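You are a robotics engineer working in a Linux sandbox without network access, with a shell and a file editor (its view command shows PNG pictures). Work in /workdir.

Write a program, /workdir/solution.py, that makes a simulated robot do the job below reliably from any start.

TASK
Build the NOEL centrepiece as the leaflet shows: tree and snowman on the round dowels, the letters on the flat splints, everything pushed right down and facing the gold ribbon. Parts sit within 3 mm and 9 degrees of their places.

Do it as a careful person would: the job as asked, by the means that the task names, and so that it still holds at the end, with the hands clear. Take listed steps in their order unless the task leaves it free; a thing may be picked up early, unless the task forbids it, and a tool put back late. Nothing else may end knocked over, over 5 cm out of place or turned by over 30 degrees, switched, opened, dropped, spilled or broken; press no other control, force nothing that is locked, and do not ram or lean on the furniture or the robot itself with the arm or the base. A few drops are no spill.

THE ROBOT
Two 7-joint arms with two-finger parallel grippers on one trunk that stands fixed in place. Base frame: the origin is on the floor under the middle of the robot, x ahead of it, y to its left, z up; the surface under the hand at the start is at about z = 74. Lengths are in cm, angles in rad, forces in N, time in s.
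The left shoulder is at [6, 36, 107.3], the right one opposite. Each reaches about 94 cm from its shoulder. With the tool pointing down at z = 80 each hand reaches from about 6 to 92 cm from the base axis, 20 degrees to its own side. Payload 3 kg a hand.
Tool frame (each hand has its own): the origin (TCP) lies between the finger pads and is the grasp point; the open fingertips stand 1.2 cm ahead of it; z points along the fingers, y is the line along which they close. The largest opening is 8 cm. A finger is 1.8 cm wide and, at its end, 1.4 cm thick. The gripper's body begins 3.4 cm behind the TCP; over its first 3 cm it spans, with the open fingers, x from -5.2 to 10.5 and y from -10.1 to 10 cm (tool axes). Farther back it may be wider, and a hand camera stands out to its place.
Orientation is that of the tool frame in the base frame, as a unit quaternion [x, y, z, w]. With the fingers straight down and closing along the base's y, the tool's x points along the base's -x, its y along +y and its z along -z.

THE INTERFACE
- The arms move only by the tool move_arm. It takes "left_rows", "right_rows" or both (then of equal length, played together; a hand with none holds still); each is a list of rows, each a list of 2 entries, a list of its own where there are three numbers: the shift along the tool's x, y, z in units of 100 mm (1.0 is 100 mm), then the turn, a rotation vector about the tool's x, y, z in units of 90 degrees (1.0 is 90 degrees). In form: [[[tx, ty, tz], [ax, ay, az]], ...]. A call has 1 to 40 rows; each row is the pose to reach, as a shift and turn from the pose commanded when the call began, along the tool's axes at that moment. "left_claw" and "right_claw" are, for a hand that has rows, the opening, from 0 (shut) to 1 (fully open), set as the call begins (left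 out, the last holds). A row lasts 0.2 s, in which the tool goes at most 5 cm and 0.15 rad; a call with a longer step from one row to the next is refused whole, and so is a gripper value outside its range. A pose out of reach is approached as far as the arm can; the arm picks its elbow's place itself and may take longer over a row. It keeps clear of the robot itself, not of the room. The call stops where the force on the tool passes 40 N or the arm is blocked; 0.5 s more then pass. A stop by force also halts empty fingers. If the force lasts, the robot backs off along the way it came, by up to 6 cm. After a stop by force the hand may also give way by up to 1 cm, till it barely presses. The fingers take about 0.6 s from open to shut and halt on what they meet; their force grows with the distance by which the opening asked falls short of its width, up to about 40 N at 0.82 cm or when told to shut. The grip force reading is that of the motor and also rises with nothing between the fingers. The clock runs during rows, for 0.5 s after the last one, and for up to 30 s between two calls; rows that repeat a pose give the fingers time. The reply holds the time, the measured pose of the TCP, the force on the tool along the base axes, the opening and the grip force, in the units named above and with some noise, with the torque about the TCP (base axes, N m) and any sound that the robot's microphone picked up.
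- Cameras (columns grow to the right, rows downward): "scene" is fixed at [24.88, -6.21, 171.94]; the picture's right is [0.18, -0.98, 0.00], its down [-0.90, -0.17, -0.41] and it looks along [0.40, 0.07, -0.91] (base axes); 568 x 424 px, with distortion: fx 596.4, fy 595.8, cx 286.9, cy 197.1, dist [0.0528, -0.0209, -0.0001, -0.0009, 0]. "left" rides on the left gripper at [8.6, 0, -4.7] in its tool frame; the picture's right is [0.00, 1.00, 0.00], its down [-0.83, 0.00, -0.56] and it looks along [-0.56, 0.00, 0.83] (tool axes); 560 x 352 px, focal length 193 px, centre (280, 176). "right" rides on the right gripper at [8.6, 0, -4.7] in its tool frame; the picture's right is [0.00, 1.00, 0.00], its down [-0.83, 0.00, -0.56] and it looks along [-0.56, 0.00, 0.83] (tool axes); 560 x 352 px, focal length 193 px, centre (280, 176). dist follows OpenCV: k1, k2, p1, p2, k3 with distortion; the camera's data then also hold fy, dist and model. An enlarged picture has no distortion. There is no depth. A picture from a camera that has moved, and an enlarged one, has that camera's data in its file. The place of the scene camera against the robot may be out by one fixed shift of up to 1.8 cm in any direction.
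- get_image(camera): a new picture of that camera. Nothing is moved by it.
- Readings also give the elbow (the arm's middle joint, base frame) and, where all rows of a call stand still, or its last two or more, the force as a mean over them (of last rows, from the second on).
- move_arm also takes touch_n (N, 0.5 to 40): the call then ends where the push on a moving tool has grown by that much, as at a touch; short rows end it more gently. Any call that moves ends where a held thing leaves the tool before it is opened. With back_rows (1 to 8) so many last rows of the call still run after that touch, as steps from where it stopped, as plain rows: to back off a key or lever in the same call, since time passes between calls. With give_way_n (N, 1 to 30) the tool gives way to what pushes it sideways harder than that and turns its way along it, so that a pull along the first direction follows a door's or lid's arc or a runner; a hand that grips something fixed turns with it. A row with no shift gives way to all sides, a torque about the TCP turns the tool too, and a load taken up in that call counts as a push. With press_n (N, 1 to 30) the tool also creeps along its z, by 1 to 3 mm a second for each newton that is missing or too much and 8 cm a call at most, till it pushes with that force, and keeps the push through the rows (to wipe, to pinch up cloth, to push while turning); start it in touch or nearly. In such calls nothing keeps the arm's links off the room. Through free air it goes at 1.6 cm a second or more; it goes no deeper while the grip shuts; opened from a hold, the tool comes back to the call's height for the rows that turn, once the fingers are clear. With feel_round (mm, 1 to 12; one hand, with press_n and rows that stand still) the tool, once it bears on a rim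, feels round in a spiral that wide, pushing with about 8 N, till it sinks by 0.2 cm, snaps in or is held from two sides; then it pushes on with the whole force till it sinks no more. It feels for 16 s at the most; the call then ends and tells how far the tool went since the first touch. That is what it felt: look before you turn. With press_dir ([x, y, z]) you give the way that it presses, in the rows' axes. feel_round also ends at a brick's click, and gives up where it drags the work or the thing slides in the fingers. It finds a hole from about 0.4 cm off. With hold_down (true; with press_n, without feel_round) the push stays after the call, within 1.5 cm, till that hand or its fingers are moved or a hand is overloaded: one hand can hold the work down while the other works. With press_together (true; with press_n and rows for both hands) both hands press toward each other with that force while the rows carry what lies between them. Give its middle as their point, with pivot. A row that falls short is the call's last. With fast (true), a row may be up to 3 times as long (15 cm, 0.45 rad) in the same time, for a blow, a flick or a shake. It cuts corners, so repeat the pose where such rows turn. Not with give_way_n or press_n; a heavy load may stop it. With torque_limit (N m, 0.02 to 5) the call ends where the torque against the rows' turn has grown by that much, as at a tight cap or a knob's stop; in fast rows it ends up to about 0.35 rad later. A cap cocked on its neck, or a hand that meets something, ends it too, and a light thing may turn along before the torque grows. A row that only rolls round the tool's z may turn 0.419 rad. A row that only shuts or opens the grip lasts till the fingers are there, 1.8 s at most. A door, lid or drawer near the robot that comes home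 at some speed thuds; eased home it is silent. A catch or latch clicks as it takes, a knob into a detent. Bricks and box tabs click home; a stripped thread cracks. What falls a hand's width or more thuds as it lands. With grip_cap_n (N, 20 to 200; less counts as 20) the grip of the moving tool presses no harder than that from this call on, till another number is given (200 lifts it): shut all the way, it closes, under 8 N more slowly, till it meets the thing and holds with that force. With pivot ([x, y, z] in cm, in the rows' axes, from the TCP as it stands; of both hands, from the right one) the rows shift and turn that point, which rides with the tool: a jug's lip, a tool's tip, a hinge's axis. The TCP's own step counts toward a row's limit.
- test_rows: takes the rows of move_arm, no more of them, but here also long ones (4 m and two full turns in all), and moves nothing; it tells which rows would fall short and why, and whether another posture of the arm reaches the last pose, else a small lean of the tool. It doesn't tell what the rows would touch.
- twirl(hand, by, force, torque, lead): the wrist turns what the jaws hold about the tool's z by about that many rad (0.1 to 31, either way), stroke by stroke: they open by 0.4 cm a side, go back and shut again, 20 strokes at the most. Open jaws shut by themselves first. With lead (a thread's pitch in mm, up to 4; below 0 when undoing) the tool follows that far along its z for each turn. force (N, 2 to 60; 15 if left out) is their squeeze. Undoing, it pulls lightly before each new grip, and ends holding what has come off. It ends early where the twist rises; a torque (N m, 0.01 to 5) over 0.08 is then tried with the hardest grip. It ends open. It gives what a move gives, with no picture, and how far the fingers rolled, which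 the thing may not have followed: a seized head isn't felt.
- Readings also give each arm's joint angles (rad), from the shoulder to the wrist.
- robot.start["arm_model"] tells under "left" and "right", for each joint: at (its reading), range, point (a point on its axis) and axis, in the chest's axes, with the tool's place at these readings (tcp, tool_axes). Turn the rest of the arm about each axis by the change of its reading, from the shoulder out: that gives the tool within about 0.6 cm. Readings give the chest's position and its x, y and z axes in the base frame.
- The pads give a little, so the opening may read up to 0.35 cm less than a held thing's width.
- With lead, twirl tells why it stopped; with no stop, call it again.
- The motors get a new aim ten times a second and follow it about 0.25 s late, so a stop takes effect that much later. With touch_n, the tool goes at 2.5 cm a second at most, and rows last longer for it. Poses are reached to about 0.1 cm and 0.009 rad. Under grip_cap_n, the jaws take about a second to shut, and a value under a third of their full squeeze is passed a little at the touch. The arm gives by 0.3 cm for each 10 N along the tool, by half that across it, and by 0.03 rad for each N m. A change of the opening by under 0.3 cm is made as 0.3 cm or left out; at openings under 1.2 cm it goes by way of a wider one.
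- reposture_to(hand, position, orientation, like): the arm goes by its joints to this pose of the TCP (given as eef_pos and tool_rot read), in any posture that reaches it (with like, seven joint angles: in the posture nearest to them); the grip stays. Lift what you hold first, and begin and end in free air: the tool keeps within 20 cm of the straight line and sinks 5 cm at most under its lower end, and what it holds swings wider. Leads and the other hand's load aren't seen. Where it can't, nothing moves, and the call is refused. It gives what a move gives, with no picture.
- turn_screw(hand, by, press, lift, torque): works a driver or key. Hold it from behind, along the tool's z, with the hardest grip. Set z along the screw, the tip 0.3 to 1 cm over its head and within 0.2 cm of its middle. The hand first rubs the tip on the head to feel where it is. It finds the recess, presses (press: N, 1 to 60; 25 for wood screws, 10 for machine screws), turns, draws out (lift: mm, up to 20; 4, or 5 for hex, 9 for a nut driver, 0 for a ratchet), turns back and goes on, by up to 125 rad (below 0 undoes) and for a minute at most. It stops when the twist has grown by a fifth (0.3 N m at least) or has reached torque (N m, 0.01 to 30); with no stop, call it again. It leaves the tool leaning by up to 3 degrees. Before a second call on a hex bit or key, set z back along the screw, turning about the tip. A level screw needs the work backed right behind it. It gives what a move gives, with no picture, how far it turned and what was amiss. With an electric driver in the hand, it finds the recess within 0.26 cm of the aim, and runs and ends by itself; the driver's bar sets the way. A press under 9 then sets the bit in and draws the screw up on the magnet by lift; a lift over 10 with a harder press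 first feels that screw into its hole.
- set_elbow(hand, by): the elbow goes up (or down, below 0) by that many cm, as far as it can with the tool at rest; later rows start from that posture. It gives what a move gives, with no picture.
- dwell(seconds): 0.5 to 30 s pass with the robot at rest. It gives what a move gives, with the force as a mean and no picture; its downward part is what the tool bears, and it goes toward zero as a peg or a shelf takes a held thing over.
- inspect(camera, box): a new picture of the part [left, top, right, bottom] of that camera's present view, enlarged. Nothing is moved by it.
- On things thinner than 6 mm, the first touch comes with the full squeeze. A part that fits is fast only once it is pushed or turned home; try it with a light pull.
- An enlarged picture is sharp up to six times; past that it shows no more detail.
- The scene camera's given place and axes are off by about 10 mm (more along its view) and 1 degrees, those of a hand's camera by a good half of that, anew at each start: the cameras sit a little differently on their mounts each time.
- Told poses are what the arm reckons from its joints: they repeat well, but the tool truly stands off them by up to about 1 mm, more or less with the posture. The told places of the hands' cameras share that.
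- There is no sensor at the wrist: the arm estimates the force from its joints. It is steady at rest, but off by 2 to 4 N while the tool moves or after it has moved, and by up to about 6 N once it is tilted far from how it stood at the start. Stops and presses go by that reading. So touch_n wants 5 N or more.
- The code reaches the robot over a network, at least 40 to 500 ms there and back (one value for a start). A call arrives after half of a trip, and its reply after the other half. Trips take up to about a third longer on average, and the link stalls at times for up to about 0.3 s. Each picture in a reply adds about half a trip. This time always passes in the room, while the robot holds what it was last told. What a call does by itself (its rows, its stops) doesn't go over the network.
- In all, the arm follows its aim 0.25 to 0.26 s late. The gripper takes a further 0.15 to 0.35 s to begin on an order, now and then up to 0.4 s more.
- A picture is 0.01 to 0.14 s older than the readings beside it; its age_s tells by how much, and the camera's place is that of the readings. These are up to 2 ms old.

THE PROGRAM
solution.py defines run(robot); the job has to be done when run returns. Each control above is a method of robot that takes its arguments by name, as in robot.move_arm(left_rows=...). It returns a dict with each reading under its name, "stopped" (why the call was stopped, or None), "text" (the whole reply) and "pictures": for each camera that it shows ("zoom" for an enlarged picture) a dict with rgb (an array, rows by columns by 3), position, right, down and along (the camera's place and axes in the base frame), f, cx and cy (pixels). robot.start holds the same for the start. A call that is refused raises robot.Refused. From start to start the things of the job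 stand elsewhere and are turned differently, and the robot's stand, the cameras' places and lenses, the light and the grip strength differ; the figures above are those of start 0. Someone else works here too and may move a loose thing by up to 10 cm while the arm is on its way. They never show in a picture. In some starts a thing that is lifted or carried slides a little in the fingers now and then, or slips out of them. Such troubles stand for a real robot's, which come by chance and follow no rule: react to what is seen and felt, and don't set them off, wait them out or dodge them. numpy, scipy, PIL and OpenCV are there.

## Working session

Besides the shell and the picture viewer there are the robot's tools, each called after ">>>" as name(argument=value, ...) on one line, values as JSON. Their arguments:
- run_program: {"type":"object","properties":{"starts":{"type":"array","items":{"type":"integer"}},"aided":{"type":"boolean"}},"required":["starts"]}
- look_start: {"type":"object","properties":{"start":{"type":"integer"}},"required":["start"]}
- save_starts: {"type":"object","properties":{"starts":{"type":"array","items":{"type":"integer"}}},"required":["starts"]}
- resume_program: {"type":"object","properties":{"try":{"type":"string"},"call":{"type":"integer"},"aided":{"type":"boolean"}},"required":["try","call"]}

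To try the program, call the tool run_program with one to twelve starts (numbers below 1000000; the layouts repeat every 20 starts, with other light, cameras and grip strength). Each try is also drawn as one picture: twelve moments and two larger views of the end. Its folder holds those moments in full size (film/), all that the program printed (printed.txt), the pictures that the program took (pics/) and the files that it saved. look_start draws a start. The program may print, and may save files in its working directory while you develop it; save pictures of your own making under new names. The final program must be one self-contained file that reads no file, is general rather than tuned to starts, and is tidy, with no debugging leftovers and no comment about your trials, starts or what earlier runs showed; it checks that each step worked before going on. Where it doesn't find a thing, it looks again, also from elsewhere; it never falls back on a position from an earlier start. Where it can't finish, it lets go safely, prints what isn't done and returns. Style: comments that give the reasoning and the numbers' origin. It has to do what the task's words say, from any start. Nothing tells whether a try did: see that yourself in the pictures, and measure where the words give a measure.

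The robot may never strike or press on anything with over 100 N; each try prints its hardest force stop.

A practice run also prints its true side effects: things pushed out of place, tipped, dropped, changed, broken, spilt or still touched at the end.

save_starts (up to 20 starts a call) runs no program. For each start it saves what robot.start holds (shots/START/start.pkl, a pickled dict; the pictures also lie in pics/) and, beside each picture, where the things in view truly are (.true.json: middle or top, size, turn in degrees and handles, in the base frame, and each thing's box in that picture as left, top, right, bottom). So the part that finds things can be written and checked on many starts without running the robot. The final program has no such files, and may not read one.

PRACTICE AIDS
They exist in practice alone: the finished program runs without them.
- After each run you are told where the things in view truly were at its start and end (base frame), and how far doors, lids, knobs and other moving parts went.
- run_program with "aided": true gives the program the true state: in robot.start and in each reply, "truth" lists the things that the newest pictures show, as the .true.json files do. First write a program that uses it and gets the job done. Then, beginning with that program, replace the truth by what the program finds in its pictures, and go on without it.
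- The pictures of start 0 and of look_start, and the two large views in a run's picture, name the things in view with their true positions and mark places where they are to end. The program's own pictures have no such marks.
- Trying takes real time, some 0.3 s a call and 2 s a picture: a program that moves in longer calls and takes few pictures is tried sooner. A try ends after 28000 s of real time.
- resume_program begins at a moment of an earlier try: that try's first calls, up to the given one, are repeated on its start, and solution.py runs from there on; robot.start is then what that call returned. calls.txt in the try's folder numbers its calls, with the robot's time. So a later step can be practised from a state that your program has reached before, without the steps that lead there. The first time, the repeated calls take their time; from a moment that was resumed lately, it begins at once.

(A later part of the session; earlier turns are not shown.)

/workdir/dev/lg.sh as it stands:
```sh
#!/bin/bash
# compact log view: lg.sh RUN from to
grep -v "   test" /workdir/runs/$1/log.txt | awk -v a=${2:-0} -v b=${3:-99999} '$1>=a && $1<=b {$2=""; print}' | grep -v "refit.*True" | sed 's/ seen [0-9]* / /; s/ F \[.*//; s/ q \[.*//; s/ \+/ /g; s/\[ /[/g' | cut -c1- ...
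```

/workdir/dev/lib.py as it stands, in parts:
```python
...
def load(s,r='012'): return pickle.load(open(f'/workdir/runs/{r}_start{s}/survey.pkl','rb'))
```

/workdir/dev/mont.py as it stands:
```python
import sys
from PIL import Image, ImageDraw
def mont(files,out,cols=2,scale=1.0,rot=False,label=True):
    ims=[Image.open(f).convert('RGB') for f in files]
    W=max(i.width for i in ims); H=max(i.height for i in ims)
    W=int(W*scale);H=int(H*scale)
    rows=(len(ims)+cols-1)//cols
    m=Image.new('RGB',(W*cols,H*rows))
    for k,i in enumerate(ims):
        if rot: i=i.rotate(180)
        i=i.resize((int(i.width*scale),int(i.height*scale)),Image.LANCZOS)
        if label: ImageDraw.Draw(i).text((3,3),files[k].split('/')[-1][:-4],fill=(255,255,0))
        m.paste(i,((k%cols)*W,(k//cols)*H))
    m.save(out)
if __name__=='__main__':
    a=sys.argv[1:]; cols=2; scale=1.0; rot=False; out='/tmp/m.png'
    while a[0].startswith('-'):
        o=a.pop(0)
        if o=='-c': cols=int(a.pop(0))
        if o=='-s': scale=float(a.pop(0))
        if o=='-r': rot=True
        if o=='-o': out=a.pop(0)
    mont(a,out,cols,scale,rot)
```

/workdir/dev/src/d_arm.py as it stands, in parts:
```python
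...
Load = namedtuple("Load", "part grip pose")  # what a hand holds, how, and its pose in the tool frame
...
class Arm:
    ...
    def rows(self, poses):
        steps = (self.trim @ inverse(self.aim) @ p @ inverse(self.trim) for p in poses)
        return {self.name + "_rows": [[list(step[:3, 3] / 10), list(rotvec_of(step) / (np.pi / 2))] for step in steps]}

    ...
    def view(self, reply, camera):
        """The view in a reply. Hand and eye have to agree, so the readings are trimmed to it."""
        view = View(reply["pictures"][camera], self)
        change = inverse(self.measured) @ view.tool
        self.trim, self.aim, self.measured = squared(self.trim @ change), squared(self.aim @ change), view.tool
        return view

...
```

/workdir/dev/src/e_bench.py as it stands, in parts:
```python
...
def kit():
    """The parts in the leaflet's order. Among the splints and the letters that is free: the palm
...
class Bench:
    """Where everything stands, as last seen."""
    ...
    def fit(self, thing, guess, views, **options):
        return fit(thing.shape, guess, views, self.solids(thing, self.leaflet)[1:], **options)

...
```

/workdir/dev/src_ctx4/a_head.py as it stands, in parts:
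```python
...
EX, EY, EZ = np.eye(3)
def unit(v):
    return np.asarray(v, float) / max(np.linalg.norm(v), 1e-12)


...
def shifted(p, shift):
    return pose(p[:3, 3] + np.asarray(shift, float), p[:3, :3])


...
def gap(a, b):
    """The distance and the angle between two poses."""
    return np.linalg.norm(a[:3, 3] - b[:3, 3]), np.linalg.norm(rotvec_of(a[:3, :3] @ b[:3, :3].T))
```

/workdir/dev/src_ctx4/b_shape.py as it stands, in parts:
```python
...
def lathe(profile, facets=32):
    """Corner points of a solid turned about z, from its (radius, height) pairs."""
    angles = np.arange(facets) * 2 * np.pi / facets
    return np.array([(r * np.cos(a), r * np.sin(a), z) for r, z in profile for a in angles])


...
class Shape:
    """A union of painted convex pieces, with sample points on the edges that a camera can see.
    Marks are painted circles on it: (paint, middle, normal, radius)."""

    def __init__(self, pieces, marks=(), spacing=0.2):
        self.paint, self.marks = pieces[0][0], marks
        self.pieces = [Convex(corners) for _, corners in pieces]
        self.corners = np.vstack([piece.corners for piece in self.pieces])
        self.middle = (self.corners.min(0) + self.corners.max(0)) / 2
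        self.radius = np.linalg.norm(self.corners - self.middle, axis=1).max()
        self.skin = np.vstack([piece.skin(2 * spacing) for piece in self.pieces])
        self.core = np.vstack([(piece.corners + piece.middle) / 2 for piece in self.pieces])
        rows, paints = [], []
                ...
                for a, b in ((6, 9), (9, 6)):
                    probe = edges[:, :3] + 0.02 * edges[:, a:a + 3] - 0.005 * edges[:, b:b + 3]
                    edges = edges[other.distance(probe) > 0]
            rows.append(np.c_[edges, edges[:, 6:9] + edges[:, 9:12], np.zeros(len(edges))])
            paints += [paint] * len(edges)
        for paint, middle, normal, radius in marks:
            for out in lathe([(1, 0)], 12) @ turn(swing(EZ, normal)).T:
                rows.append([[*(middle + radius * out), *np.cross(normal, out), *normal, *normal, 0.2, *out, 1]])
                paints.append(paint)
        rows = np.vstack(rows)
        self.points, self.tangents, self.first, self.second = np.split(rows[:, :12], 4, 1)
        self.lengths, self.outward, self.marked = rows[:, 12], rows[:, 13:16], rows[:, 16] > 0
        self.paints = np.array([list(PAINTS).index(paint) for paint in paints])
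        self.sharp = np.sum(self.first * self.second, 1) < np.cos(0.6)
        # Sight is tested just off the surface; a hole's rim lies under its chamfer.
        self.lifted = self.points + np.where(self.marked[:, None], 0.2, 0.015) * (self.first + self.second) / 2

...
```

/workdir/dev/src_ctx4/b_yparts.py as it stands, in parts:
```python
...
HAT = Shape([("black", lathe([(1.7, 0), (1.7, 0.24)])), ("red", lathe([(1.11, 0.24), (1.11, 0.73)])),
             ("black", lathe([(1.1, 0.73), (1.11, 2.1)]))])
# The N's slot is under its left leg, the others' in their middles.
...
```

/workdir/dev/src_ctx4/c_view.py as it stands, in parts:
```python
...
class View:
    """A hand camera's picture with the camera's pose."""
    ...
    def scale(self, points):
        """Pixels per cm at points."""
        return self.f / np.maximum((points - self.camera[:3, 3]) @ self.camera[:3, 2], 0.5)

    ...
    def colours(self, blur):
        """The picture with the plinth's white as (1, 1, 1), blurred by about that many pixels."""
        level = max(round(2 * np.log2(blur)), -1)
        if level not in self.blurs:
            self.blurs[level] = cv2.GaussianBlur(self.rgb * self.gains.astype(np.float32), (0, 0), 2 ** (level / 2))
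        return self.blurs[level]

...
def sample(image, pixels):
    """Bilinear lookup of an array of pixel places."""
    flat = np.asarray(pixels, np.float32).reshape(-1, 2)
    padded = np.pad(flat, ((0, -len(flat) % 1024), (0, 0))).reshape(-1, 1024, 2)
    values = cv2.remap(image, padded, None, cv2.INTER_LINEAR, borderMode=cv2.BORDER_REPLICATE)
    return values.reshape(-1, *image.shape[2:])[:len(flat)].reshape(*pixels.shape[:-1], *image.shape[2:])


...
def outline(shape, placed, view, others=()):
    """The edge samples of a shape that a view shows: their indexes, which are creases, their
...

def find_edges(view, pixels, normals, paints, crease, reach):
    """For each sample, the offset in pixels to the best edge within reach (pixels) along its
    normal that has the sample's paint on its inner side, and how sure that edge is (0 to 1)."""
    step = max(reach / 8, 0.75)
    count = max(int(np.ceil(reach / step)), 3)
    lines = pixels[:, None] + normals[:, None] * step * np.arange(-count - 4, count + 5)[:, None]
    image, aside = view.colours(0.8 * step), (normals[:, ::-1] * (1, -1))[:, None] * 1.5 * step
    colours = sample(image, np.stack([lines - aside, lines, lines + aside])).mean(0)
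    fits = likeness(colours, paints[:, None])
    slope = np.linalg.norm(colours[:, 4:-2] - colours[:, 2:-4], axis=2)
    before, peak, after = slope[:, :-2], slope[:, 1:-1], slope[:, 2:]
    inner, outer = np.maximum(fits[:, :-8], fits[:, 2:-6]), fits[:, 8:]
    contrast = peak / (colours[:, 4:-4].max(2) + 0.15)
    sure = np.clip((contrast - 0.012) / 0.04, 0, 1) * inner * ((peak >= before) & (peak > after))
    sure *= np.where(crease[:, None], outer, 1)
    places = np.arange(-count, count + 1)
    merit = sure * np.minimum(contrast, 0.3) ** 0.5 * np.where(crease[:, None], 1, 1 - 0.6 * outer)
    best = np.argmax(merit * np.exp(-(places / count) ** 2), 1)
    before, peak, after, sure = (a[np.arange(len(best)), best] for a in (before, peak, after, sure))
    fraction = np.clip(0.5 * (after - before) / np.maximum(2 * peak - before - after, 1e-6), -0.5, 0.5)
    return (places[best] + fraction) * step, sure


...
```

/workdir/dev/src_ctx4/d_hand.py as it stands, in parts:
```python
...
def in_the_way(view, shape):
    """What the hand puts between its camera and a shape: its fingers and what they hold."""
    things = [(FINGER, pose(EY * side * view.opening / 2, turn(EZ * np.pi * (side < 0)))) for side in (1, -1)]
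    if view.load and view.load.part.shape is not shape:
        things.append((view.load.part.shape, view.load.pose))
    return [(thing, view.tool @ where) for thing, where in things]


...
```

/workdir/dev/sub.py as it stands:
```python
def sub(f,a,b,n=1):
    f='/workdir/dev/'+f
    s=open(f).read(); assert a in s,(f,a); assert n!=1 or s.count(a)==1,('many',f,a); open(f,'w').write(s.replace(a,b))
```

```bash
cd /workdir; dev/lg.sh 035_start25 330 | grep -v "^[0-9]* hand.* n 1 z 9"
```

```text
330 sight [-0.03 0.12 -0.03] [48] sc 0.98 d [-0.04 0.04 0.03] r [0. -0.1 0.1] n1
334 hand w 3.58 N 3.3 rel [-0.5 0.03 -0.06] [-0.5 -0.9 -1. ] [50] sc 0.92 n 1 z 89.02
337 hand w 3.58 N 3.2 rel [-0.49 0.03 -0.1 ] [-0.5 -2. -0.8] [51] sc 0.94 n 3 z 87.37
337 sink 0.55 True foot [-0.02 -0.01 0.13]
338 STOP row 16 (left hand): the force on the tool changed by as much as was asked [] [43.29, 7.75, 84.43] [0.7, 1.5, 1.4]
338 let go w 4.4 21.8
348 examine the large tier (array([0.03, 0.1 , 0.01]), 'yaw 169.3 tilt 0.2') [52] sc 0.87 seen 43
348 == BUILD 4 the small tier
349 PICK the small tier left cost 1.52 w 3.6 open 5.0 at [0. 0. 1.4] from [36.4 38.5 75.6] yaw 95 to [43.3 7.2 81.6] yaw -60 lean [-10. -6.] rise 0.00
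357 STOP row 3 (left hand): the held thing left the tool [] [36.38, 38.79, 76.48] [-0.1, 0.5, 0.3]
363 close 2.75 False 2.88 4.4
364 hand w 2.88 N 4.4 rel [-0.08 0.04 0.04] [-0. -1.1 -0.2] [55] sc 0.97 n 1 z 76.43
369 STOP row 3 (left hand): the held thing left the tool [] [36.37, 38.79, 76.48] [-0.2, 0.5, 0.5]
376 close 2.75 False 2.91 4.4
377 hand w 2.91 N 4.4 rel [-0.12 0.04 0.06] [0.1 -2.1 0.1] [57] sc 0.97 n 1 z 76.44
383 STOP row 4 (left hand): the held thing left the tool [] [36.28, 38.81, 76.46] [-1.1, 1.3, 0.4]
389 close 2.75 False 2.86 3.1
390 hand w 2.86 N 3.1 rel [-0.16 0.05 0.01] [0.3 -7.9 -0.1] [59] sc 0.94 n 1 z 76.42
396 STOP row 3 (left hand): the held thing left the tool [] [36.22, 39.02, 76.49] [0.1, 0.6, 0.4]
402 close 2.75 False 2.83 3.5
403 hand w 2.83 N 3.5 rel [-0.3 0.05 0.09] [0.4 -9.1 -0.4] [61] sc 0.94 n 1 z 76.43
414 close 2.75 False 2.86 2.6
415 hand w 2.86 N 2.6 rel [-0.07 0.04 0.18] [-0.1 -8.7 0. ] [63] sc 0.95 n 1 z 76.47
418 hand w 2.86 N 2.9 rel [-0.1 0.04 0.2 ] [-0.1 -9.3 0.1] [64] sc 0.95 n 1 z 79.37
420 STOP row 26 (left hand): the held thing left the tool ['heard: thud'] [45.83, 11.69, 92.08] [-0.6, 1.1, 0.3]
423 sight MISHAP
423 MISHAP sight stopped in row 26 (left hand): the held thing left the tool; the commanded pose is now the measured one
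423 MISHAP insert stopped in row 26 (left hand): the held thing left the tool; the commanded pose is now the measured one
455 find: missing [] found [('the small tier', [45.1, 12.4, 78.5], 0)] cpu 1
456 PICK the small tier left cost 0.92 w 3.6 open 5.0 at [0. 0. 1.2] from [45.1 12.4 78.5] yaw 45 to [43.3 7.2 81.6] yaw -90 lean [0. -0.] rise 0.25
468 close 2.75 False 2.86 4.8
469 hand w 2.86 N 4.8 rel [0.06 0.04 0.01] [-0.3 1.3 -0.1] [68] sc 0.91 n 1 z 79.17
475 STOP row 4 (left hand): the held thing left the tool [] [45.0, 12.34, 79.23] [0.0, 1.1, 0.5]
481 close 2.75 False 2.83 3.4
482 hand w 2.83 N 3.4 rel [-0.11 0.04 0.03] [-0.3 1.1 -0. ] [70] sc 0.94 n 1 z 79.17
493 close 2.75 False 2.86 2.9
494 hand w 2.86 N 2.9 rel [-0.01 0.04 0.03] [0. -0. 0.] [72] sc 0.94 n 1 z 79.17
499 STOP row 4 (left hand): the held thing left the tool [] [45.02, 12.45, 79.26] [-1.1, 1.2, 0.6]
505 close 2.75 False 2.83 2.9
506 hand w 2.83 N 2.9 rel [0.01 0.04 0.08] [-0.2 0.3 0. ] [74] sc 0.93 n 1 z 79.19
516 close 2.75 False 2.86 2.8
517 hand w 2.86 N 2.8 rel [-0. 0.04 0.06] [-0.3 0.6 -0. ] [76] sc 0.94 n 1 z 79.19
520 hand w 2.86 N 2.5 rel [-0.01 0.04 0.06] [-0.3 0.6 -0. ] [77] sc 0.93 n 1 z 83.57
526 sight [-0.01 0.01 -0. ] [78] sc 0.97 d [0.01 -0.12 0.02] r [-0.1 0.1 -0.2] n1
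530 hand w 2.86 N 3.3 rel [-0.02 0.03 0.07] [-0.3 0.5 -0. ] [80] sc 0.92 n 1 z 89.16
533 hand w 2.86 N 3.1 rel [-0.01 0.04 -0.01] [-0. -0. 0.] [81] sc 0.93 n 3 z 87.47
533 sink 0.55 True foot [-0.05 0. 0.11]
534 let go w 3.42 21.6
544 examine the small tier (array([-0.1 , 0.11, 0. ]), 'yaw -134.8 tilt 0.2') [82] sc 0.87 seen 33
544 == BUILD 5 the smallest tier
547 PICK the smallest tier left cost 0.75 w 2.6 open 4.0 at [0. 0. 1.2] from [37.4 20.4 75.8] yaw -75 to [43.3 7.2 83.6] yaw -90 lean [0. -0.] rise 0.00
556 close 0.00 True 1.6 19.0
557 hand w 1.6 N 19.0 rel [-0.04 0.04 0. ] [0.1 0.6 0.1] [85] sc 0.88 n 1 z 76.38
560 hand w 1.6 N 19.3 rel [-0.04 0.04 0. ] [0. 0.7 0.1] [86] sc 0.90 n 1 z 79.34
566 sight [-0.09 0.09 -0.05] [87] sc 0.96 d [-0.03 0.03 -0.05] r [-0.5 -0.5 -0. ] n1
570 hand w 1.54 N 17.5 rel [-0.05 0.04 0.06] [0. 0.4 -0. ] [89] sc 0.92 n 1 z 89.12
573 hand w 1.54 N 17.0 rel [-0.04 0.04 0.06] [-0.1 0.3 0. ] [90] sc 0.90 n 3 z 87.60
573 sink 0.55 True foot [0.01 -0.14 0.22]
574 let go w 2.44 22.6
584 examine the smallest tier (array([-0.1 , 0.03, 0.01]), 'yaw -14.2 tilt 0.2') [91] sc 0.90 seen 26
584 == BUILD 6 the star
585 PICK the star left cost 0.72 w 1.0 open 2.4 at [0. 0. 3.2] from [54.1 17. 77. ] yaw -90 to [43.3 7.2 85.6] yaw -90 lean [0. -0.] rise 0.00
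594 close 0.00 True 0.98 18.4
595 hand w 0.98 N 18.4 rel [-0.05 0.03 -0.03] [-0.1 0. 0.3] [94] sc 0.91 n 1 z 78.29
598 hand w 0.98 N 18.2 rel [0.12 0.03 0.38] [-0.2 -0.9 0.3] [95] sc 0.77 n 1 z 81.24
604 sight [-0.08 -0.02 -0.03] [96] sc 0.91 d [0.02 -0.13 0.02] r [-0.2 -0.1 -0. ] n1
611 hand w 0.98 N 17.9 rel [0.04 0.03 0.48] [-0.1 -0.6 0.3] [99] sc 0.73 n 48 z 89.87
611 sink 0.55 True foot [-0. -0. 0.06]
612 let go w 0.98 17.9
622 examine the star (array([-0.03, -0.04, -0.04]), 'yaw -179.6 tilt 0.1') [100] sc 0.78 seen 48
622 == BUILD 7 the body
625 PICK the body right cost 1.28 w 5.0 open 6.4 at [0. 0. 2.2] from [54. -11.1 77.1] yaw 125 to [43.4 -7.2 77.6] yaw 15 lean [-3. 12.] rise 3.20
632 STOP row 4 (right hand): the held thing left the tool [] [53.94, -11.05, 77.44] [0.2, -0.2, 0.3]
639 close 4.00 True 3.95 2.6
640 hand w 3.95 N 2.6 rel [0.02 0.01 0.04] [0.2 -0.3 -2.8] [103] sc 0.86 n 1 z 77.47
643 hand w 3.95 N 2.1 rel [0.01 0.01 0.05] [0.1 -0.4 -2.8] [104] sc 0.81 n 1 z 80.43
649 sight [0.04 -0.08 0.03] [105] sc 0.98 d [-0.08 -0.33 0.09] r [1. -1.2 -0.4] n1
656 hand w 3.95 N 2.0 rel [0.01 0.02 -0.08] [0.3 -0.1 -4.3] [108] sc 0.75 n 3 z 88.56
656 sink 0.55 True foot [0.08 -0.03 0.19]
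660 let go w 4.76 0.0
670 examine the body (array([0.01, -0.11, 0.11]), 'yaw 0.6 tilt 0.3') [109] sc 0.71 seen 50
670 == BUILD 8 the head
671 PICK the head right cost 0.73 w 3.9 open 5.3 at [0. 0. 1.7] from [53.8 -35.4 76.6] yaw 129 to [43.4 -7.2 82.1] yaw 0 lean [0. -0.] rise 0.00
685 close 2.90 True 2.94 2.3
686 hand w 2.94 N 2.3 rel [-0.26 0.02 0.03] [0.2 -0.2 0.3] [112] sc 0.90 n 1 z 77.03
689 hand w 2.94 N 1.6 rel [-0.27 0.02 0.04] [0.2 -0.3 0.2] [113] sc 0.93 n 1 z 79.97
695 sight [0.08 -0.07 0.07] [114] sc 0.96 d [0.05 0.02 0.04] r [0.1 -0.2 0.4] n1
699 hand w 2.94 N 2.5 rel [-0.28 0.01 0.05] [0.2 -0.1 0.3] [116] sc 0.88 n 1 z 89.75
702 hand w 2.97 N 2.7 rel [-0.29 0.01 -0.15] [-0. -0.6 0.1] [117] sc 0.90 n 3 z 88.02
702 sink 0.55 True foot [0.03 0.03 0.18]
706 let go w 3.61 1.0
716 examine the head (array([0.01, -0. , 0.11]), 'yaw 0.2 tilt 0.6') [118] sc 0.89 seen 47
716 == BUILD 9 the hat
717 PICK the hat right cost 2.25 w 2.2 open 3.6 at [0. 0. 1.7] from [45.7 -35.4 75.8] yaw 135 to [43.4 -7.2 85.6] yaw 60 lean [21. -12.] rise 0.00
727 close 0.00 True 1.32 23.0
728 hand w 1.32 N 23.0 rel [-0.51 0.01 0.55] [-0. -7.3 0.2] [121] sc 0.69 n 46 z 76.82
731 hand w 1.32 N 22.8 rel [-0.68 0.02 0.42] [0.2 -6.7 -0.6] [122] sc 0.74 n 1 z 84.64
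737 sight [-0.01 0.02 0.07] [123] sc 0.96 d [-0.09 0.11 0. ] r [0.2 0. -0. ] n1
741 hand w 1.32 N 22.8 rel [-0.73 0.03 0.55] [0.1 -2.7 -0.4] [125] sc 0.77 n 1 z 89.89
744 hand w 1.32 N 23.5 rel [-0.47 0.03 0.27] [0.3 -4.4 -0.8] [126] sc 0.80 n 3 z 88.37
744 sink 0.55 False foot [0.01 -0.22 0.37]
751 sight [-0.03 -0. 0.09] [127] sc 0.90 d [-0.02 -0.01 0.01] r [0.2 0. -0.1] n1
755 hand w 1.32 N 22.7 rel [-0.42 0.04 0.23] [0.3 -3.7 -1. ] [129] sc 0.79 n 1 z 89.80
758 hand w 1.32 N 23.0 rel [-0.3 0.04 0.14] [0.2 -2.7 -0.8] [130] sc 0.82 n 3 z 88.27
758 sink 0.55 True foot [-0.06 -0.06 0.31]
759 let go w 1.32 23.5
769 examine the hat [131] sc 0.13 seen 43
769 MISHAP examine it is not on its seat
769 MISHAP insert it is not on its seat
796 find: missing [] found [('the hat', [38.2, -16.9, 75.9], 0)] cpu 4
799 planned in 55
799 PICK the O right cost 0.59 w 2.0 open 3.4 at [0. 0. 5.3] from [36.3 -20.4 77.9] yaw 90 to [37.9 -28. 74.8] yaw 45 lean [-8. 8.] rise 0.00
811 close 1.75 False 1.82 2.1
812 hand w 1.82 N 2.1 rel [-0.06 0.02 0.03] [-0.1 -0.1 0. ] [135] sc 0.99 n 1 z 80.49
822 close 1.75 True 1.79 1.8
823 hand w 1.79 N 1.8 rel [-0.05 0.01 0.04] [-0.1 -0.1 0.1] [137] sc 0.99 n 1 z 80.50
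826 hand w 1.79 N 1.7 rel [-0.08 0.02 0.11] [-0. -0.1 -0.2] [138] sc 0.98 n 1 z 84.07
828 hand w 1.79 N 1.1 rel [-0.07 0.01 0.14] [0. -0.1 0.1] [139] sc 0.99 n 1 z 84.06
830 let go w 1.82 2.7
835 PICK the hat right cost 1.13 w 2.2 open 3.6 at [0. 0. 1.4] from [38.2 -16.9 75.9] yaw 104 to [43.4 -7.2 85.6] yaw -165 lean [3. -12.] rise 0.00
844 close 0.00 True 1.37 15.3
845 hand w 1.37 N 15.3 rel [-0.01 0.02 0.03] [0. -1. -0.3] [142] sc 0.81 n 1 z 76.62
848 hand w 1.37 N 15.8 rel [-0.05 0.02 0.07] [-0.2 -0.4 -0.4] [143] sc 0.86 n 1 z 79.69
854 sight [-0.05 -0.14 0.07] [144] sc 0.92 d [-0.04 -0.15 -0.01] r [-0.1 0.2 -0. ] n1
858 hand w 1.37 N 16.0 rel [-0.46 0.02 0.08] [-0.1 3.3 -0.5] [146] sc 0.81 n 1 z 89.56
861 hand w 2.16 N 22.2 rel [-0.46 0.02 0.07] [-0.1 2.9 -0.3] [147] sc 0.83 n 3 z 87.69
861 sink 0.55 True foot [-0.01 -0. -0.09]
862 let go w 2.16 22.1
868 examine the hat [148] sc 0.00 seen 0
868 MISHAP examine it is not on its seat
868 MISHAP insert it is not on its seat
894 find: missing ['the hat'] found [] cpu 3
921 find: missing ['the hat'] found [] cpu 3
948 find: missing ['the hat'] found [] cpu 3
968 find: missing ['the hat'] found [] cpu 2
989 find: missing [] found [('the hat', [23.5, -9.2, 75.7], 26)] cpu 2
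1003 planned in 19
1003 PICK the hat left cost 1.14 w 2.2 open 3.6 at [0. 0. 1.4] from [23.5 -9.2 75.7] yaw -42 to [32.9 -21. 74.8] yaw 180 lean [-0. -24.] rise 0.00
1006 refit the hat False [154] sc 0.06 d [0.58 0.28 0.01] r [0.1 -0.4 1.6] n1
1006 MISHAP pick something has been moved
1006 MISHAP pick something has been moved
1030 find: missing [] found [('the hat', [53.2, 1.4, 76.6], 30)] cpu 2
1044 PICK the hat left cost 1.51 w 2.2 open 3.6 at [0. 0. 1.7] from [53.2 1.4 76.6] yaw -177 to [43.4 -7.2 85.6] yaw -60 lean [-10. -6.] rise 0.00
1048 refit the hat False [156] sc 0.00 d [0. 0. 0.] r [0. 0. 0.] n1
1048 MISHAP pick something has been moved
1048 MISHAP pick something has been moved
1074 find: missing ['the hat'] found [] cpu 4
1094 find: missing ['the hat'] found [] cpu 2
1121 find: missing ['the hat'] found [] cpu 3
1141 find: missing ['the hat'] found [] cpu 3
1162 find: missing ['the hat'] found [] cpu 2
1188 find: missing ['the hat'] found [] cpu 3
1214 find: missing ['the hat'] found [] cpu 3
1235 find: missing [] found [('the hat', [23.6, -4.5, 75.6], 27)] cpu 3
1239 PICK the hat right cost 0.91 w 2.2 open 3.6 at [0. 0. 1.4] from [23.6 -4.5 75.6] yaw 138 to [43.4 -7.2 85.6] yaw 60 lean [10. -6.] rise 0.00
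1243 refit the hat False [165] sc 0.31 d [0.04 0.01 0. ] r [-0.2 1.3 -3.9] n1
1243 MISHAP pick something has been moved
1243 MISHAP pick something has been moved
1247 untwist right [-0.09 -0.81 -0.14 2.65 -0.11 1.3 -0.15]
1247 END cpu 201 real 946 {'move_arm': (405, 387), 'get_image': (18, 8), 'test_rows': (204, 63), 'inspect': (458, 154), 'dwell': (161, 92), 'reposture_to': (1, 1)}
```

```bash
cd /workdir/runs/035_start22; ls ov | sed -n '/^17[3-9].*jpg/p;/^18.*jpg/p' | tr '\n' ' '; python3 ../../dev/mont.py -c 3 -s 0.9 ov/173*.jpg ov/174*.jpg ov/175*.jpg ov/176*.jpg ov/177*.jpg ov/179*.jpg ov/180*.jpg ov/185*.jpg ov/186*.jpg; awk '$1>=955 && $1<=1029' log.txt | grep refit | cut -c1-150; ls; tail -30 printed.txt
```

```text
173_refit_N_splint.jpg 174_refit_N_splint.jpg 175_hand_N_splint.jpg 176_refit_N_splint.jpg 177_hand_N_splint.jpg 178_refit_N_splint.jpg 179_hand_N_splint.jpg 180_hand_N_splint.jpg 181_hand_N_splint.jpg 182_hand_N_splint.jpg 183_hand_N_splint.jpg 184_exam_N_splint.jpg 185_refit_E_splint.jpg 186_refit_E_splint.jpg  958  1044    refit the N's splint True [173] sc 0.95 seen 6 d [ 0.04 -0.07  0.01] r [ 0.  -0.4 -0.5] n1
 961  1048    refit the N's splint True [174] sc 0.88 seen 3 d [-0.01  0.01 -0.  ] r [-0.   0.4 -1.3] n1
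 969  1057    refit the N's splint True [176] sc 0.68 seen 2 d [-0.11 -0.08  0.04] r [ 0.  -1.3  0.7] n1
 978  1067    refit the N's splint True [178] sc 0.78 seen 1 d [0.03 0.   0.  ] r [ 0.  -0.1 -1.3] n1
1017  1115    refit the E's splint True [185] sc 0.42 seen 6 d [ 0.01 -0.32  0.03] r [ 0.2 -0.5 -4.4] n1
1020  1118    refit the E's splint True [186] sc 0.59 seen 3 d [-0.03 -0.    0.  ] r [-0.1  0.   1.1] n1
calls.txt
film
film.png
log.txt
ov
pics
printed.txt
solution.py
state_00.pkl
state_01.pkl
state_02.pkl
state_03.pkl
state_04.pkl
state_05.pkl
state_06.pkl
state_07.pkl
state_08.pkl
state_09.pkl
state_10.pkl
state_11.pkl
state_12.pkl
the snowman's dowel: it won't go on
the head: it is turned
the E's splint: it is not in the hand
Not done: the E's splint, the L's splint, the N, the L, the O, the E
```

View /tmp/m.png

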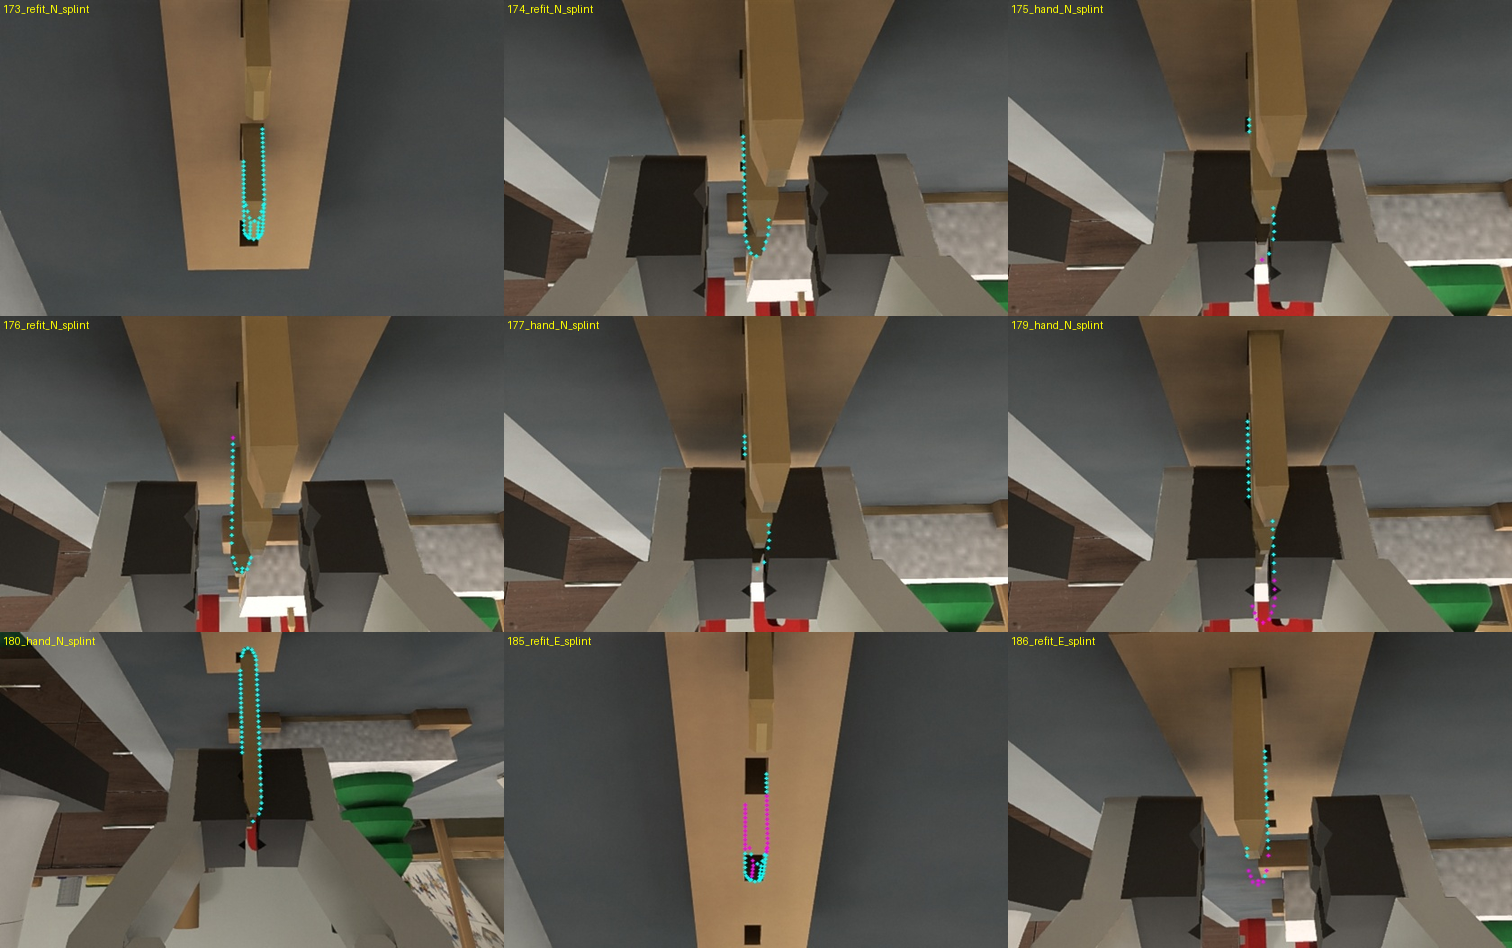

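```bash
cd /workdir/runs/035_start25; python3 ../../dev/mont.py -c 3 -s 0.95 ov/120*.jpg ov/121*.jpg ov/122*.jpg ov/125*.jpg ov/126*.jpg ov/130*.jpg ov/142*.jpg ov/146*.jpg ov/147*.jpg
```

```text
(no output)
```

View /tmp/m.png

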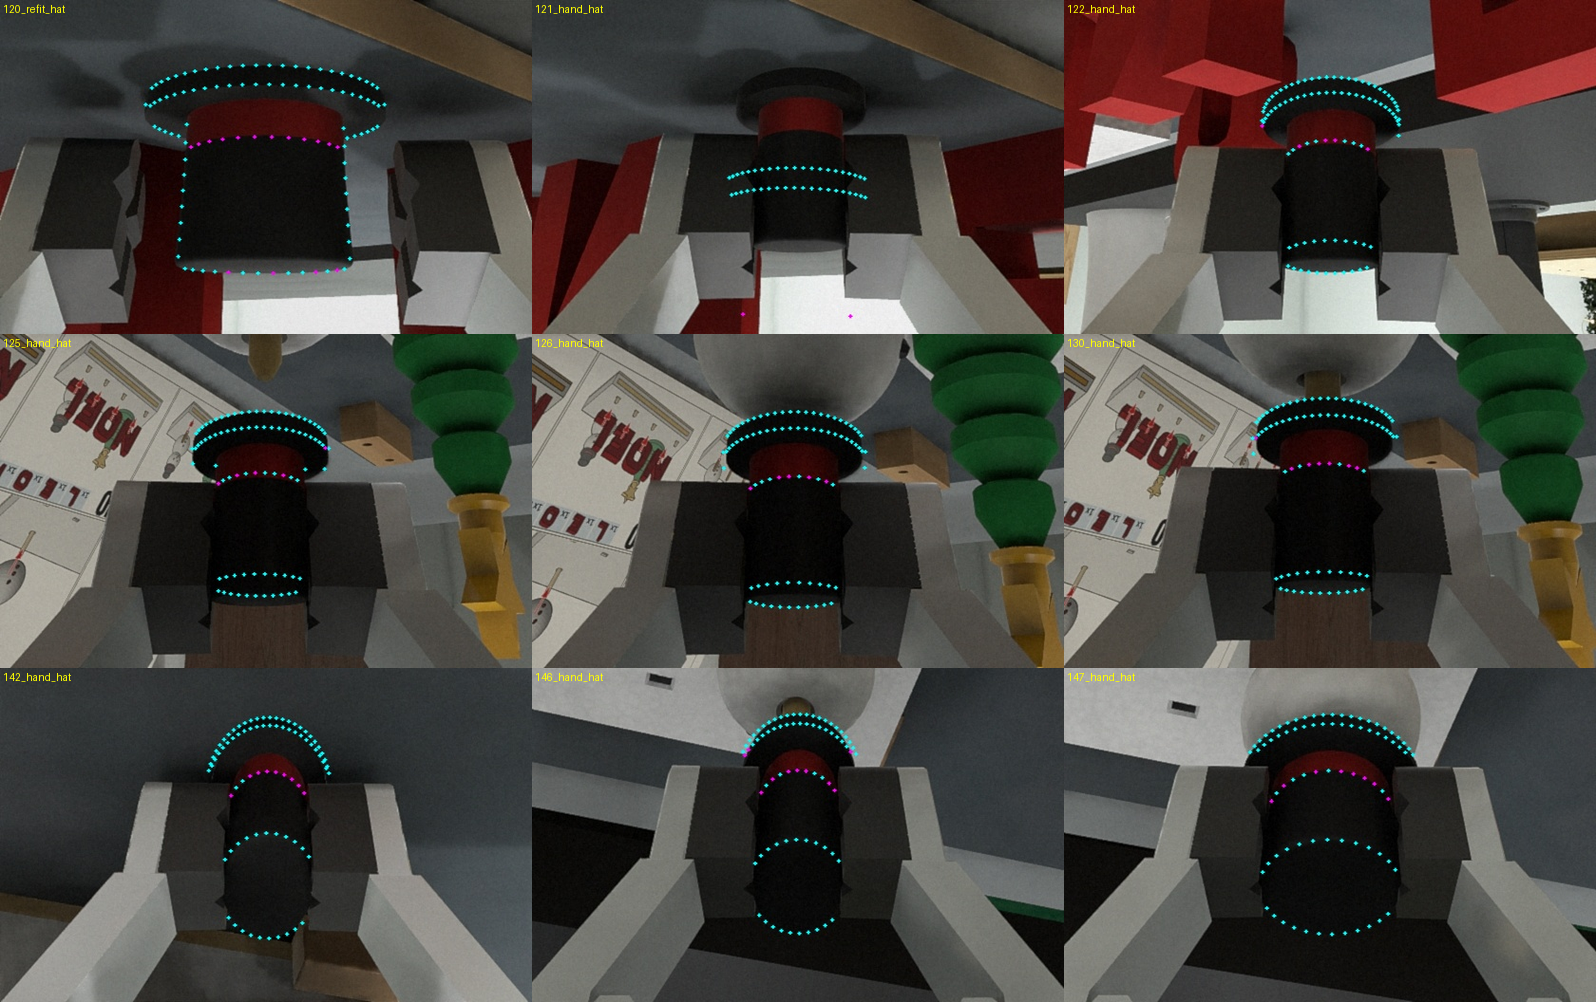

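```bash
cd /workdir/dev; cp -r src src_ctx5; cat lib.py | head -60; cat build.sh; cat sub.py; cat src/c_xplinth.py | head -40
```

```text
import sys,glob,pickle
G={}
for f in sorted(glob.glob('/workdir/dev/src/*.py')): exec(compile(open(f).read(),f,'exec'),globals())
np.set_printoptions(precision=3,suppress=True,linewidth=200)
class FakeArm:
    def __init__(s,mount,width=8,gains=None): s.mount=mount; s.width=width; s.load=None; s.gains=np.ones(3) if gains is None else gains
def mkview(d,mount,gains=None):
    cam=d['tool']@MOUNT
    return View(dict(position=cam[:3,3],right=cam[:3,0],down=cam[:3,1],along=cam[:3,2],f=d['f'],cx=d['middle'][0],cy=d['middle'][1],rgb=d['rgb']),FakeArm(mount,d['opening'],gains))
STARTS=(0,2,4,7,10,11,15,19)
def load(s,r='012'): return pickle.load(open(f'/workdir/runs/{r}_start{s}/survey.pkl','rb'))
#!/bin/bash
# build.sh [hook.py ...]: concatenates the sources (and dev hooks) into solution.py
cd /workdir/dev
python3 - "$@" <<'PY'
import sys,glob
parts=[open(f).read().strip('\n') for f in sorted(glob.glob('src/*.py'))+sys.argv[1:]]
open('/workdir/solution.py','w').write('\n\n\n'.join(parts)+'\n')
PY
python3 -m py_compile /workdir/solution.py
def sub(f,a,b,n=1):
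    f='/workdir/dev/'+f
    s=open(f).read(); assert a in s,(f,a); assert n!=1 or s.count(a)==1,('many',f,a); open(f,'w').write(s.replace(a,b))
# ---------------------------------------------------------------- the plinth and the cameras' mounts

# The plinth's frame lies in the middle of its top, x away from the gold ribbon, y to the left.
PLINTH_SIZE = (12.4, 25.6, 2.8)
PLINTH_TOP = 77.7  # a first guess: the table's 74, the board's 0.9 and the plinth's 2.8
HOLES = np.array([[2.5, 7.19, 0], [2.5, -7.19, 0],
                  [-3.69, 10.65, 0], [-3.69, 2.56, 0], [-3.69, -3.45, 0], [-3.69, -9.09, 0]])
BORES = HOLES - (0, 0, 0.12)  # a hole turns dark under its chamfer
BOARD_TOP, TABLE_TOP = -2.8, -3.7
PLINTH = Shape([("white", box((-6.2, -12.8, BOARD_TOP), (6.2, 12.8, 0)))], spacing=0.5)
# The board, with the brackets that hold the plinth's corners.
BOARD = Shape([("dark", box((-12, -38, TABLE_TOP - 3), (18, 38, BOARD_TOP)))]
              + [("wood", box((4.0 * s, 10.2 * t, BOARD_TOP), (7.2 * s, 13.8 * t, BOARD_TOP + 0.95)))
                 for s in (-1, 1) for t in (-1, 1)], spacing=1)


def guess_plinth(views):
    """The bright rectangle of the plinth's size that has darker ground on all four sides."""
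    cell, best = 0.4, (0, None)
    steps = np.arange(-45, 45, cell)
    grid = np.stack([*np.meshgrid(steps, steps, indexing="ij"), np.zeros((len(steps),) * 2)], -1)
    nx, ny, band = round(PLINTH_SIZE[0] / cell), round(PLINTH_SIZE[1] / cell), 4
    logs = [np.log(v.rgb.min(2).astype(np.float32) + 10) for v in views]
    for yaw in np.radians(np.arange(-88, 90, 4)):
        frame = pose((52, 0, PLINTH_TOP), turn(EZ * yaw))
        score = 0
        for view, image in zip(views, logs):
            pixels = view.project(apply(frame, grid))
            flat = sample(image, pixels)
            across, along = cv2.blur(flat, (ny - band, band)), cv2.blur(flat, (band, nx - band))
            # The strips outside lie 4 cm out, past the plinth's own white flanks.
            sides = [np.roll(strips, s * (n // 2 - band), axis) - np.roll(strips, s * (n // 2 + 2 * band), axis)
                     for strips, n, axis in ((across, nx, 0), (along, ny, 1)) for s in (1, -1)]
            even = np.sqrt(np.maximum(cv2.blur(flat ** 2, (ny - band, nx - band))
                                      - cv2.blur(flat, (ny - band, nx - band)) ** 2, 0))
            score = score + np.maximum(np.min(sides, 0) + 0.5 * np.mean(sides, 0) - 3 * even, 0) * view.inside(pixels)
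        i, j = np.unravel_index(np.argmax(score), score.shape)
        if score[i, j] > best[0]:
            best = score[i, j], pose(apply(frame, grid[i, j]), frame[:3, :3])
    return best[1]
```

```bash
cd /workdir/dev; cat >> lib.py <<'E'
KIT={p.name:p for p in kit()}
def view_of(d):
    rgb=cv2.imdecode(d['jpg'],1)
    v=View.__new__(View); v.tool,v.camera,v.f,v.middle,v.rgb,v.opening,v.gains=d['tool'],d['camera'],d['f'],d['middle'],rgb,d['opening'],d['gains']
    v.height,v.width=rgb.shape[:2]; v.blurs,v.maps={},{}
    v.load=d['load'] and Load(KIT[d['load'][0]],None,d['load'][1])
    return v
def ov(f):
    d=pickle.load(open(f,'rb')); b=Bench(d['frame']); T={t.name:t for t in b.things}
    if 'others' in d:
        for n,p in d['others']: T[n].pose=p
        d['part']=T[d['thing']]
    else:
        for t,p in zip(b.things,d['poses']): t.pose=p
        for t,p in zip(b.parts,d['done']): t.done=p
    d['views']=[view_of(v) for v in d['views']]; d['bench']=b; d['T']=T
    return d
def draw(shape,placed,view,others=(),warp=np.eye(4),img=None):
    if img is None: img=np.ascontiguousarray(np.uint8(np.clip(view.rgb,0,255)))
    index,crease,points,pixels,normals=outline(shape,warp@placed,view,[*others,*in_the_way(view,shape)])
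    if len(index)<2: return img
    off,sure=find_edges(view,pixels,normals,shape.paints[index],crease,0.08*np.median(view.scale(points)))
    for p,s in zip(pixels,sure):
        cv2.circle(img,tuple(int(round(x)) for x in p*16),24,(0,255,255) if s>0.5 else (255,0,255),-1,cv2.LINE_AA,4)
    return img
def sheet(ims,cols,out='/tmp/m.png',scale=1):
    H=max(i.shape[0] for i in ims); W=max(i.shape[1] for i in ims)
    ims=[np.pad(i,((0,H-i.shape[0]),(0,W-i.shape[1]),(0,0))) for i in ims]
    ims+=[ims[0]*0]*(-len(ims)%cols)
    m=np.vstack([np.hstack(ims[k:k+cols]) for k in range(0,len(ims),cols)])
    cv2.imwrite(out,cv2.resize(m,None,fx=scale,fy=scale,interpolation=cv2.INTER_AREA)[...,::-1])
E
cat > evalfit.py <<'E'
# scores of saved fits (true) and of displaced guesses (false), by part kind
from lib import *
import random,collections
random.seed(0); np.random.seed(0)
F=[f for r in ('025','026','035') for f in sorted(glob.glob(f'/workdir/runs/{r}_start*/ov/*.pkl')) if 'find' not in f]
by=collections.defaultdict(list)
for f in F:
    n=f.split('/')[-1][4:-4]; tag,name=n.split('_',1)
    name='tier' if 'tier' in name else 'dowel' if 'dowel' in name else 'splint' if 'splint' in name else 'letter' if len(name)==1 else name
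    by[name,tag].append(f)
for k in sorted(by):
    if sys.argv[1:] and k[0] not in sys.argv[1:]: continue
    T,Fa=[],[]
    for f in random.sample(by[k],min(len(by[k]),8)):
        d=ov(f)
        if not d['views']: continue
        T.append(d['bench'].fit(d['part'],d['X'],d['views'],**d['o'])[1])
        for _ in range(3):
            X,sc,seen=d['bench'].fit(d['part'],shifted(d['X'],unit(np.random.randn(3))*2.0),d['views'],**d['o'])
            if gap(X,d['X'])[0]>0.8 and seen>3: Fa.append(sc)
    print('%-7s %-6s true'%k,' '.join('%.2f'%x for x in sorted(T)),'| false',' '.join('%.2f'%x for x in sorted(Fa)[::-1][:4]))
E
time python3 evalfit.py
```

```text
body    exam   true 0.70 0.80 0.81 0.84 | false 0.22 0.19 0.16 0.15
body    hand   true 0.43 0.81 0.81 0.85 0.86 0.86 0.86 0.88 | false 0.57 0.28 0.26 0.25
body    refit  true 0.74 0.83 0.84 0.84 0.84 0.85 0.86 0.87 | false 0.43 0.41 0.34 0.26
dowel   exam   true 0.05 0.95 0.96 0.96 0.96 | false 0.52 0.50 0.42 0.26
dowel   hand   true 0.87 0.92 0.94 0.94 0.95 0.95 0.98 0.98 | false 0.68 0.64 0.57 0.53
dowel   peg    true 0.93 0.96 0.96 0.97 0.97 0.98 0.98 0.99 | false 0.73 0.72 0.61 0.34
dowel   refit  true 0.91 0.92 0.93 0.93 0.93 0.94 0.94 0.95 | false 0.88 0.74 0.69 0.65
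hat     exam   true 0.13 0.82 0.83 | false 0.38 0.32 0.30 0.28
hat     hand   true 0.72 0.79 0.79 0.80 0.81 0.83 0.84 0.85 | false 0.61 0.61 0.60 0.58
hat     refit  true 0.00 0.07 0.30 0.82 0.83 0.84 0.86 0.87 | false 0.52 0.49 0.45 0.43
head    exam   true 0.87 0.87 0.88 0.89 | false 0.36 0.24 0.22 0.20
head    hand   true 0.21 0.75 0.83 0.87 0.87 0.88 0.89 0.91 | false 0.34 0.34 0.32 0.30
head    refit  true 0.77 0.78 0.81 0.84 0.85 0.87 0.88 0.89 | false 0.38 0.35 0.33 0.31
letter  exam   true 0.98 | false 0.25 0.16 0.13
letter  hand   true 0.93 0.95 0.96 0.98 0.98 0.98 0.99 0.99 | false 0.75 0.45 0.44 0.32
letter  refit  true 0.96 0.98 0.99 0.99 0.99 0.99 0.99 1.00 | false 0.46 0.44 0.41 0.33
splint  exam   true 0.65 0.91 0.92 0.93 0.94 0.94 | false 0.28 0.15 0.11 0.08
splint  hand   true 0.50 0.86 0.92 0.93 0.96 0.97 0.98 0.99 | false 0.64 0.60 0.51 0.29
splint  peg    true 0.72 0.83 0.83 0.92 0.94 0.95 0.95 0.97 | false 0.20 0.16 0.09 0.07
splint  refit  true 0.59 0.71 0.88 0.89 0.92 0.93 0.94 0.97 | false 0.47 0.44 0.42 0.41
star    exam   true 0.78 0.90 0.90 | false 0.15 0.14 0.13 0.12
star    hand   true 0.75 0.76 0.76 0.77 0.78 0.79 0.83 0.88 | false 0.34 0.27 0.19 0.19
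star    refit  true 0.79 0.83 0.87 0.87 0.90 0.91 | false 0.44 0.38 0.29 0.18
tier    exam   true 0.82 0.85 0.86 0.87 0.87 0.89 0.90 0.91 | false 0.31 0.30 0.28 0.27
tier    hand   true 0.89 0.90 0.91 0.92 0.92 0.93 0.94 0.94 | false 0.33 0.32 0.28 0.23
tier    refit  true 0.91 0.93 0.94 0.94 0.95 0.97 0.97 0.98 | false 0.29 0.28 0.26 0.26
real	0m30.497s
user	0m29.433s
sys	0m0.838s
```

```bash
cd /workdir/dev; python3 - <<'E'
from sub import sub
sub('src/b_shape.py','''    Marks are painted circles on it: (paint, middle, normal, radius)."""

    def __init__(self, pieces, marks=(), spacing=0.2):''','''    Marks are painted circles on it: (paint, middle, normal, radius). Bands are painted round its
    z axis: (paint, radius, low, high)."""

    def __init__(self, pieces, marks=(), bands=(), spacing=0.2):''')
sub('src/b_shape.py','''                paints.append(paint)
''','''                paints.append(paint)
        for paint, radius, *heights in bands:
            for (z, way), out in itertools.product(zip(heights, (-EZ, EZ)), lathe([(1, 0)])):
                rows.append([[*(radius * out + EZ * z), *np.cross(EZ, out), *out, *out, 0.4, *way, 1]])
                paints.append(paint)
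''')
sub('src/b_yparts.py','''             ("black", lathe([(1.1, 0.73), (1.11, 2.1)]))])''','''             ("black", lathe([(1.11, 0.73), (1.11, 2.1)]))], bands=[("red", 1.11, 0.25, 0.73)])''')
sub('src/c_view.py','''    contrast = peak / (colours[:, 4:-4].max(2) + 0.15)
''','''    grain = GRAIN * np.percentile(slope, 25)
    contrast = np.maximum(peak - grain, 0) / (colours[:, 4:-4].max(2) + 0.15)
''')
sub('src/c_view.py','''def find_edges(''','''GRAIN = 2.0


def find_edges(''')
E
time python3 evalfit.py
```

```text
body    exam   true 0.66 0.75 0.77 0.80 | false 0.10 0.08 0.08 0.07
body    hand   true 0.34 0.77 0.80 0.84 0.84 0.85 0.85 0.87 | false 0.45 0.23 0.20 0.19
body    refit  true 0.74 0.82 0.82 0.83 0.84 0.84 0.84 0.86 | false 0.37 0.32 0.27 0.26
dowel   exam   true 0.04 0.95 0.95 0.95 0.96 | false 0.51 0.43 0.42 0.26
dowel   hand   true 0.83 0.89 0.92 0.94 0.95 0.95 0.98 0.98 | false 0.88 0.65 0.64 0.51
dowel   peg    true 0.93 0.96 0.96 0.97 0.97 0.98 0.98 0.99 | false 0.73 0.72 0.61 0.42
dowel   refit  true 0.81 0.86 0.86 0.87 0.89 0.91 0.91 0.93 | false 0.81 0.75 0.71 0.57
hat     exam   true 0.03 0.88 0.91 | false 0.18 0.12 0.11 0.11
hat     hand   true 0.84 0.85 0.86 0.88 0.88 0.91 0.93 0.94 | false 0.43 0.37 0.26 0.25
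hat     refit  true 0.00 0.07 0.11 0.88 0.89 0.90 0.95 0.97 | false 0.26 0.23 0.16 0.15
head    exam   true 0.85 0.86 0.87 0.88 | false 0.25 0.18 0.17 0.11
head    hand   true 0.13 0.66 0.80 0.86 0.87 0.87 0.87 0.89 | false 0.28 0.24 0.19 0.18
head    refit  true 0.70 0.75 0.76 0.82 0.83 0.87 0.87 0.89 | false 0.25 0.24 0.22 0.21
letter  exam   true 0.96 | false 0.20 0.12 0.09
letter  hand   true 0.92 0.93 0.94 0.95 0.95 0.96 0.96 0.99 | false 0.68 0.49 0.38 0.30
letter  refit  true 0.92 0.97 0.97 0.99 0.99 0.99 0.99 1.00 | false 0.42 0.39 0.37 0.30
splint  exam   true 0.64 0.85 0.88 0.91 0.92 0.93 | false 0.31 0.28 0.15 0.08
splint  hand   true 0.45 0.86 0.92 0.93 0.95 0.97 0.98 0.99 | false 0.62 0.56 0.26 0.24
splint  peg    true 0.69 0.82 0.83 0.88 0.90 0.90 0.93 0.94 | false 0.23 0.18 0.14 0.08
splint  refit  true 0.58 0.68 0.73 0.84 0.87 0.89 0.91 0.97 | false 0.42 0.41 0.40 0.32
star    exam   true 0.77 0.86 0.88 | false 0.14 0.13 0.12 0.11
star    hand   true 0.69 0.71 0.72 0.74 0.74 0.74 0.80 0.86 | false 0.27 0.18 0.15 0.15
star    refit  true 0.77 0.82 0.86 0.87 0.88 0.89 | false 0.39 0.38 0.34 0.25
tier    exam   true 0.72 0.73 0.76 0.77 0.78 0.84 0.85 0.87 | false 0.29 0.27 0.23 0.21
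tier    hand   true 0.86 0.86 0.87 0.89 0.89 0.91 0.91 0.93 | false 0.27 0.19 0.19 0.19
tier    refit  true 0.89 0.92 0.92 0.92 0.92 0.96 0.97 0.97 | false 0.27 0.22 0.20 0.19
real	0m30.621s
user	0m29.587s
sys	0m0.695s
```

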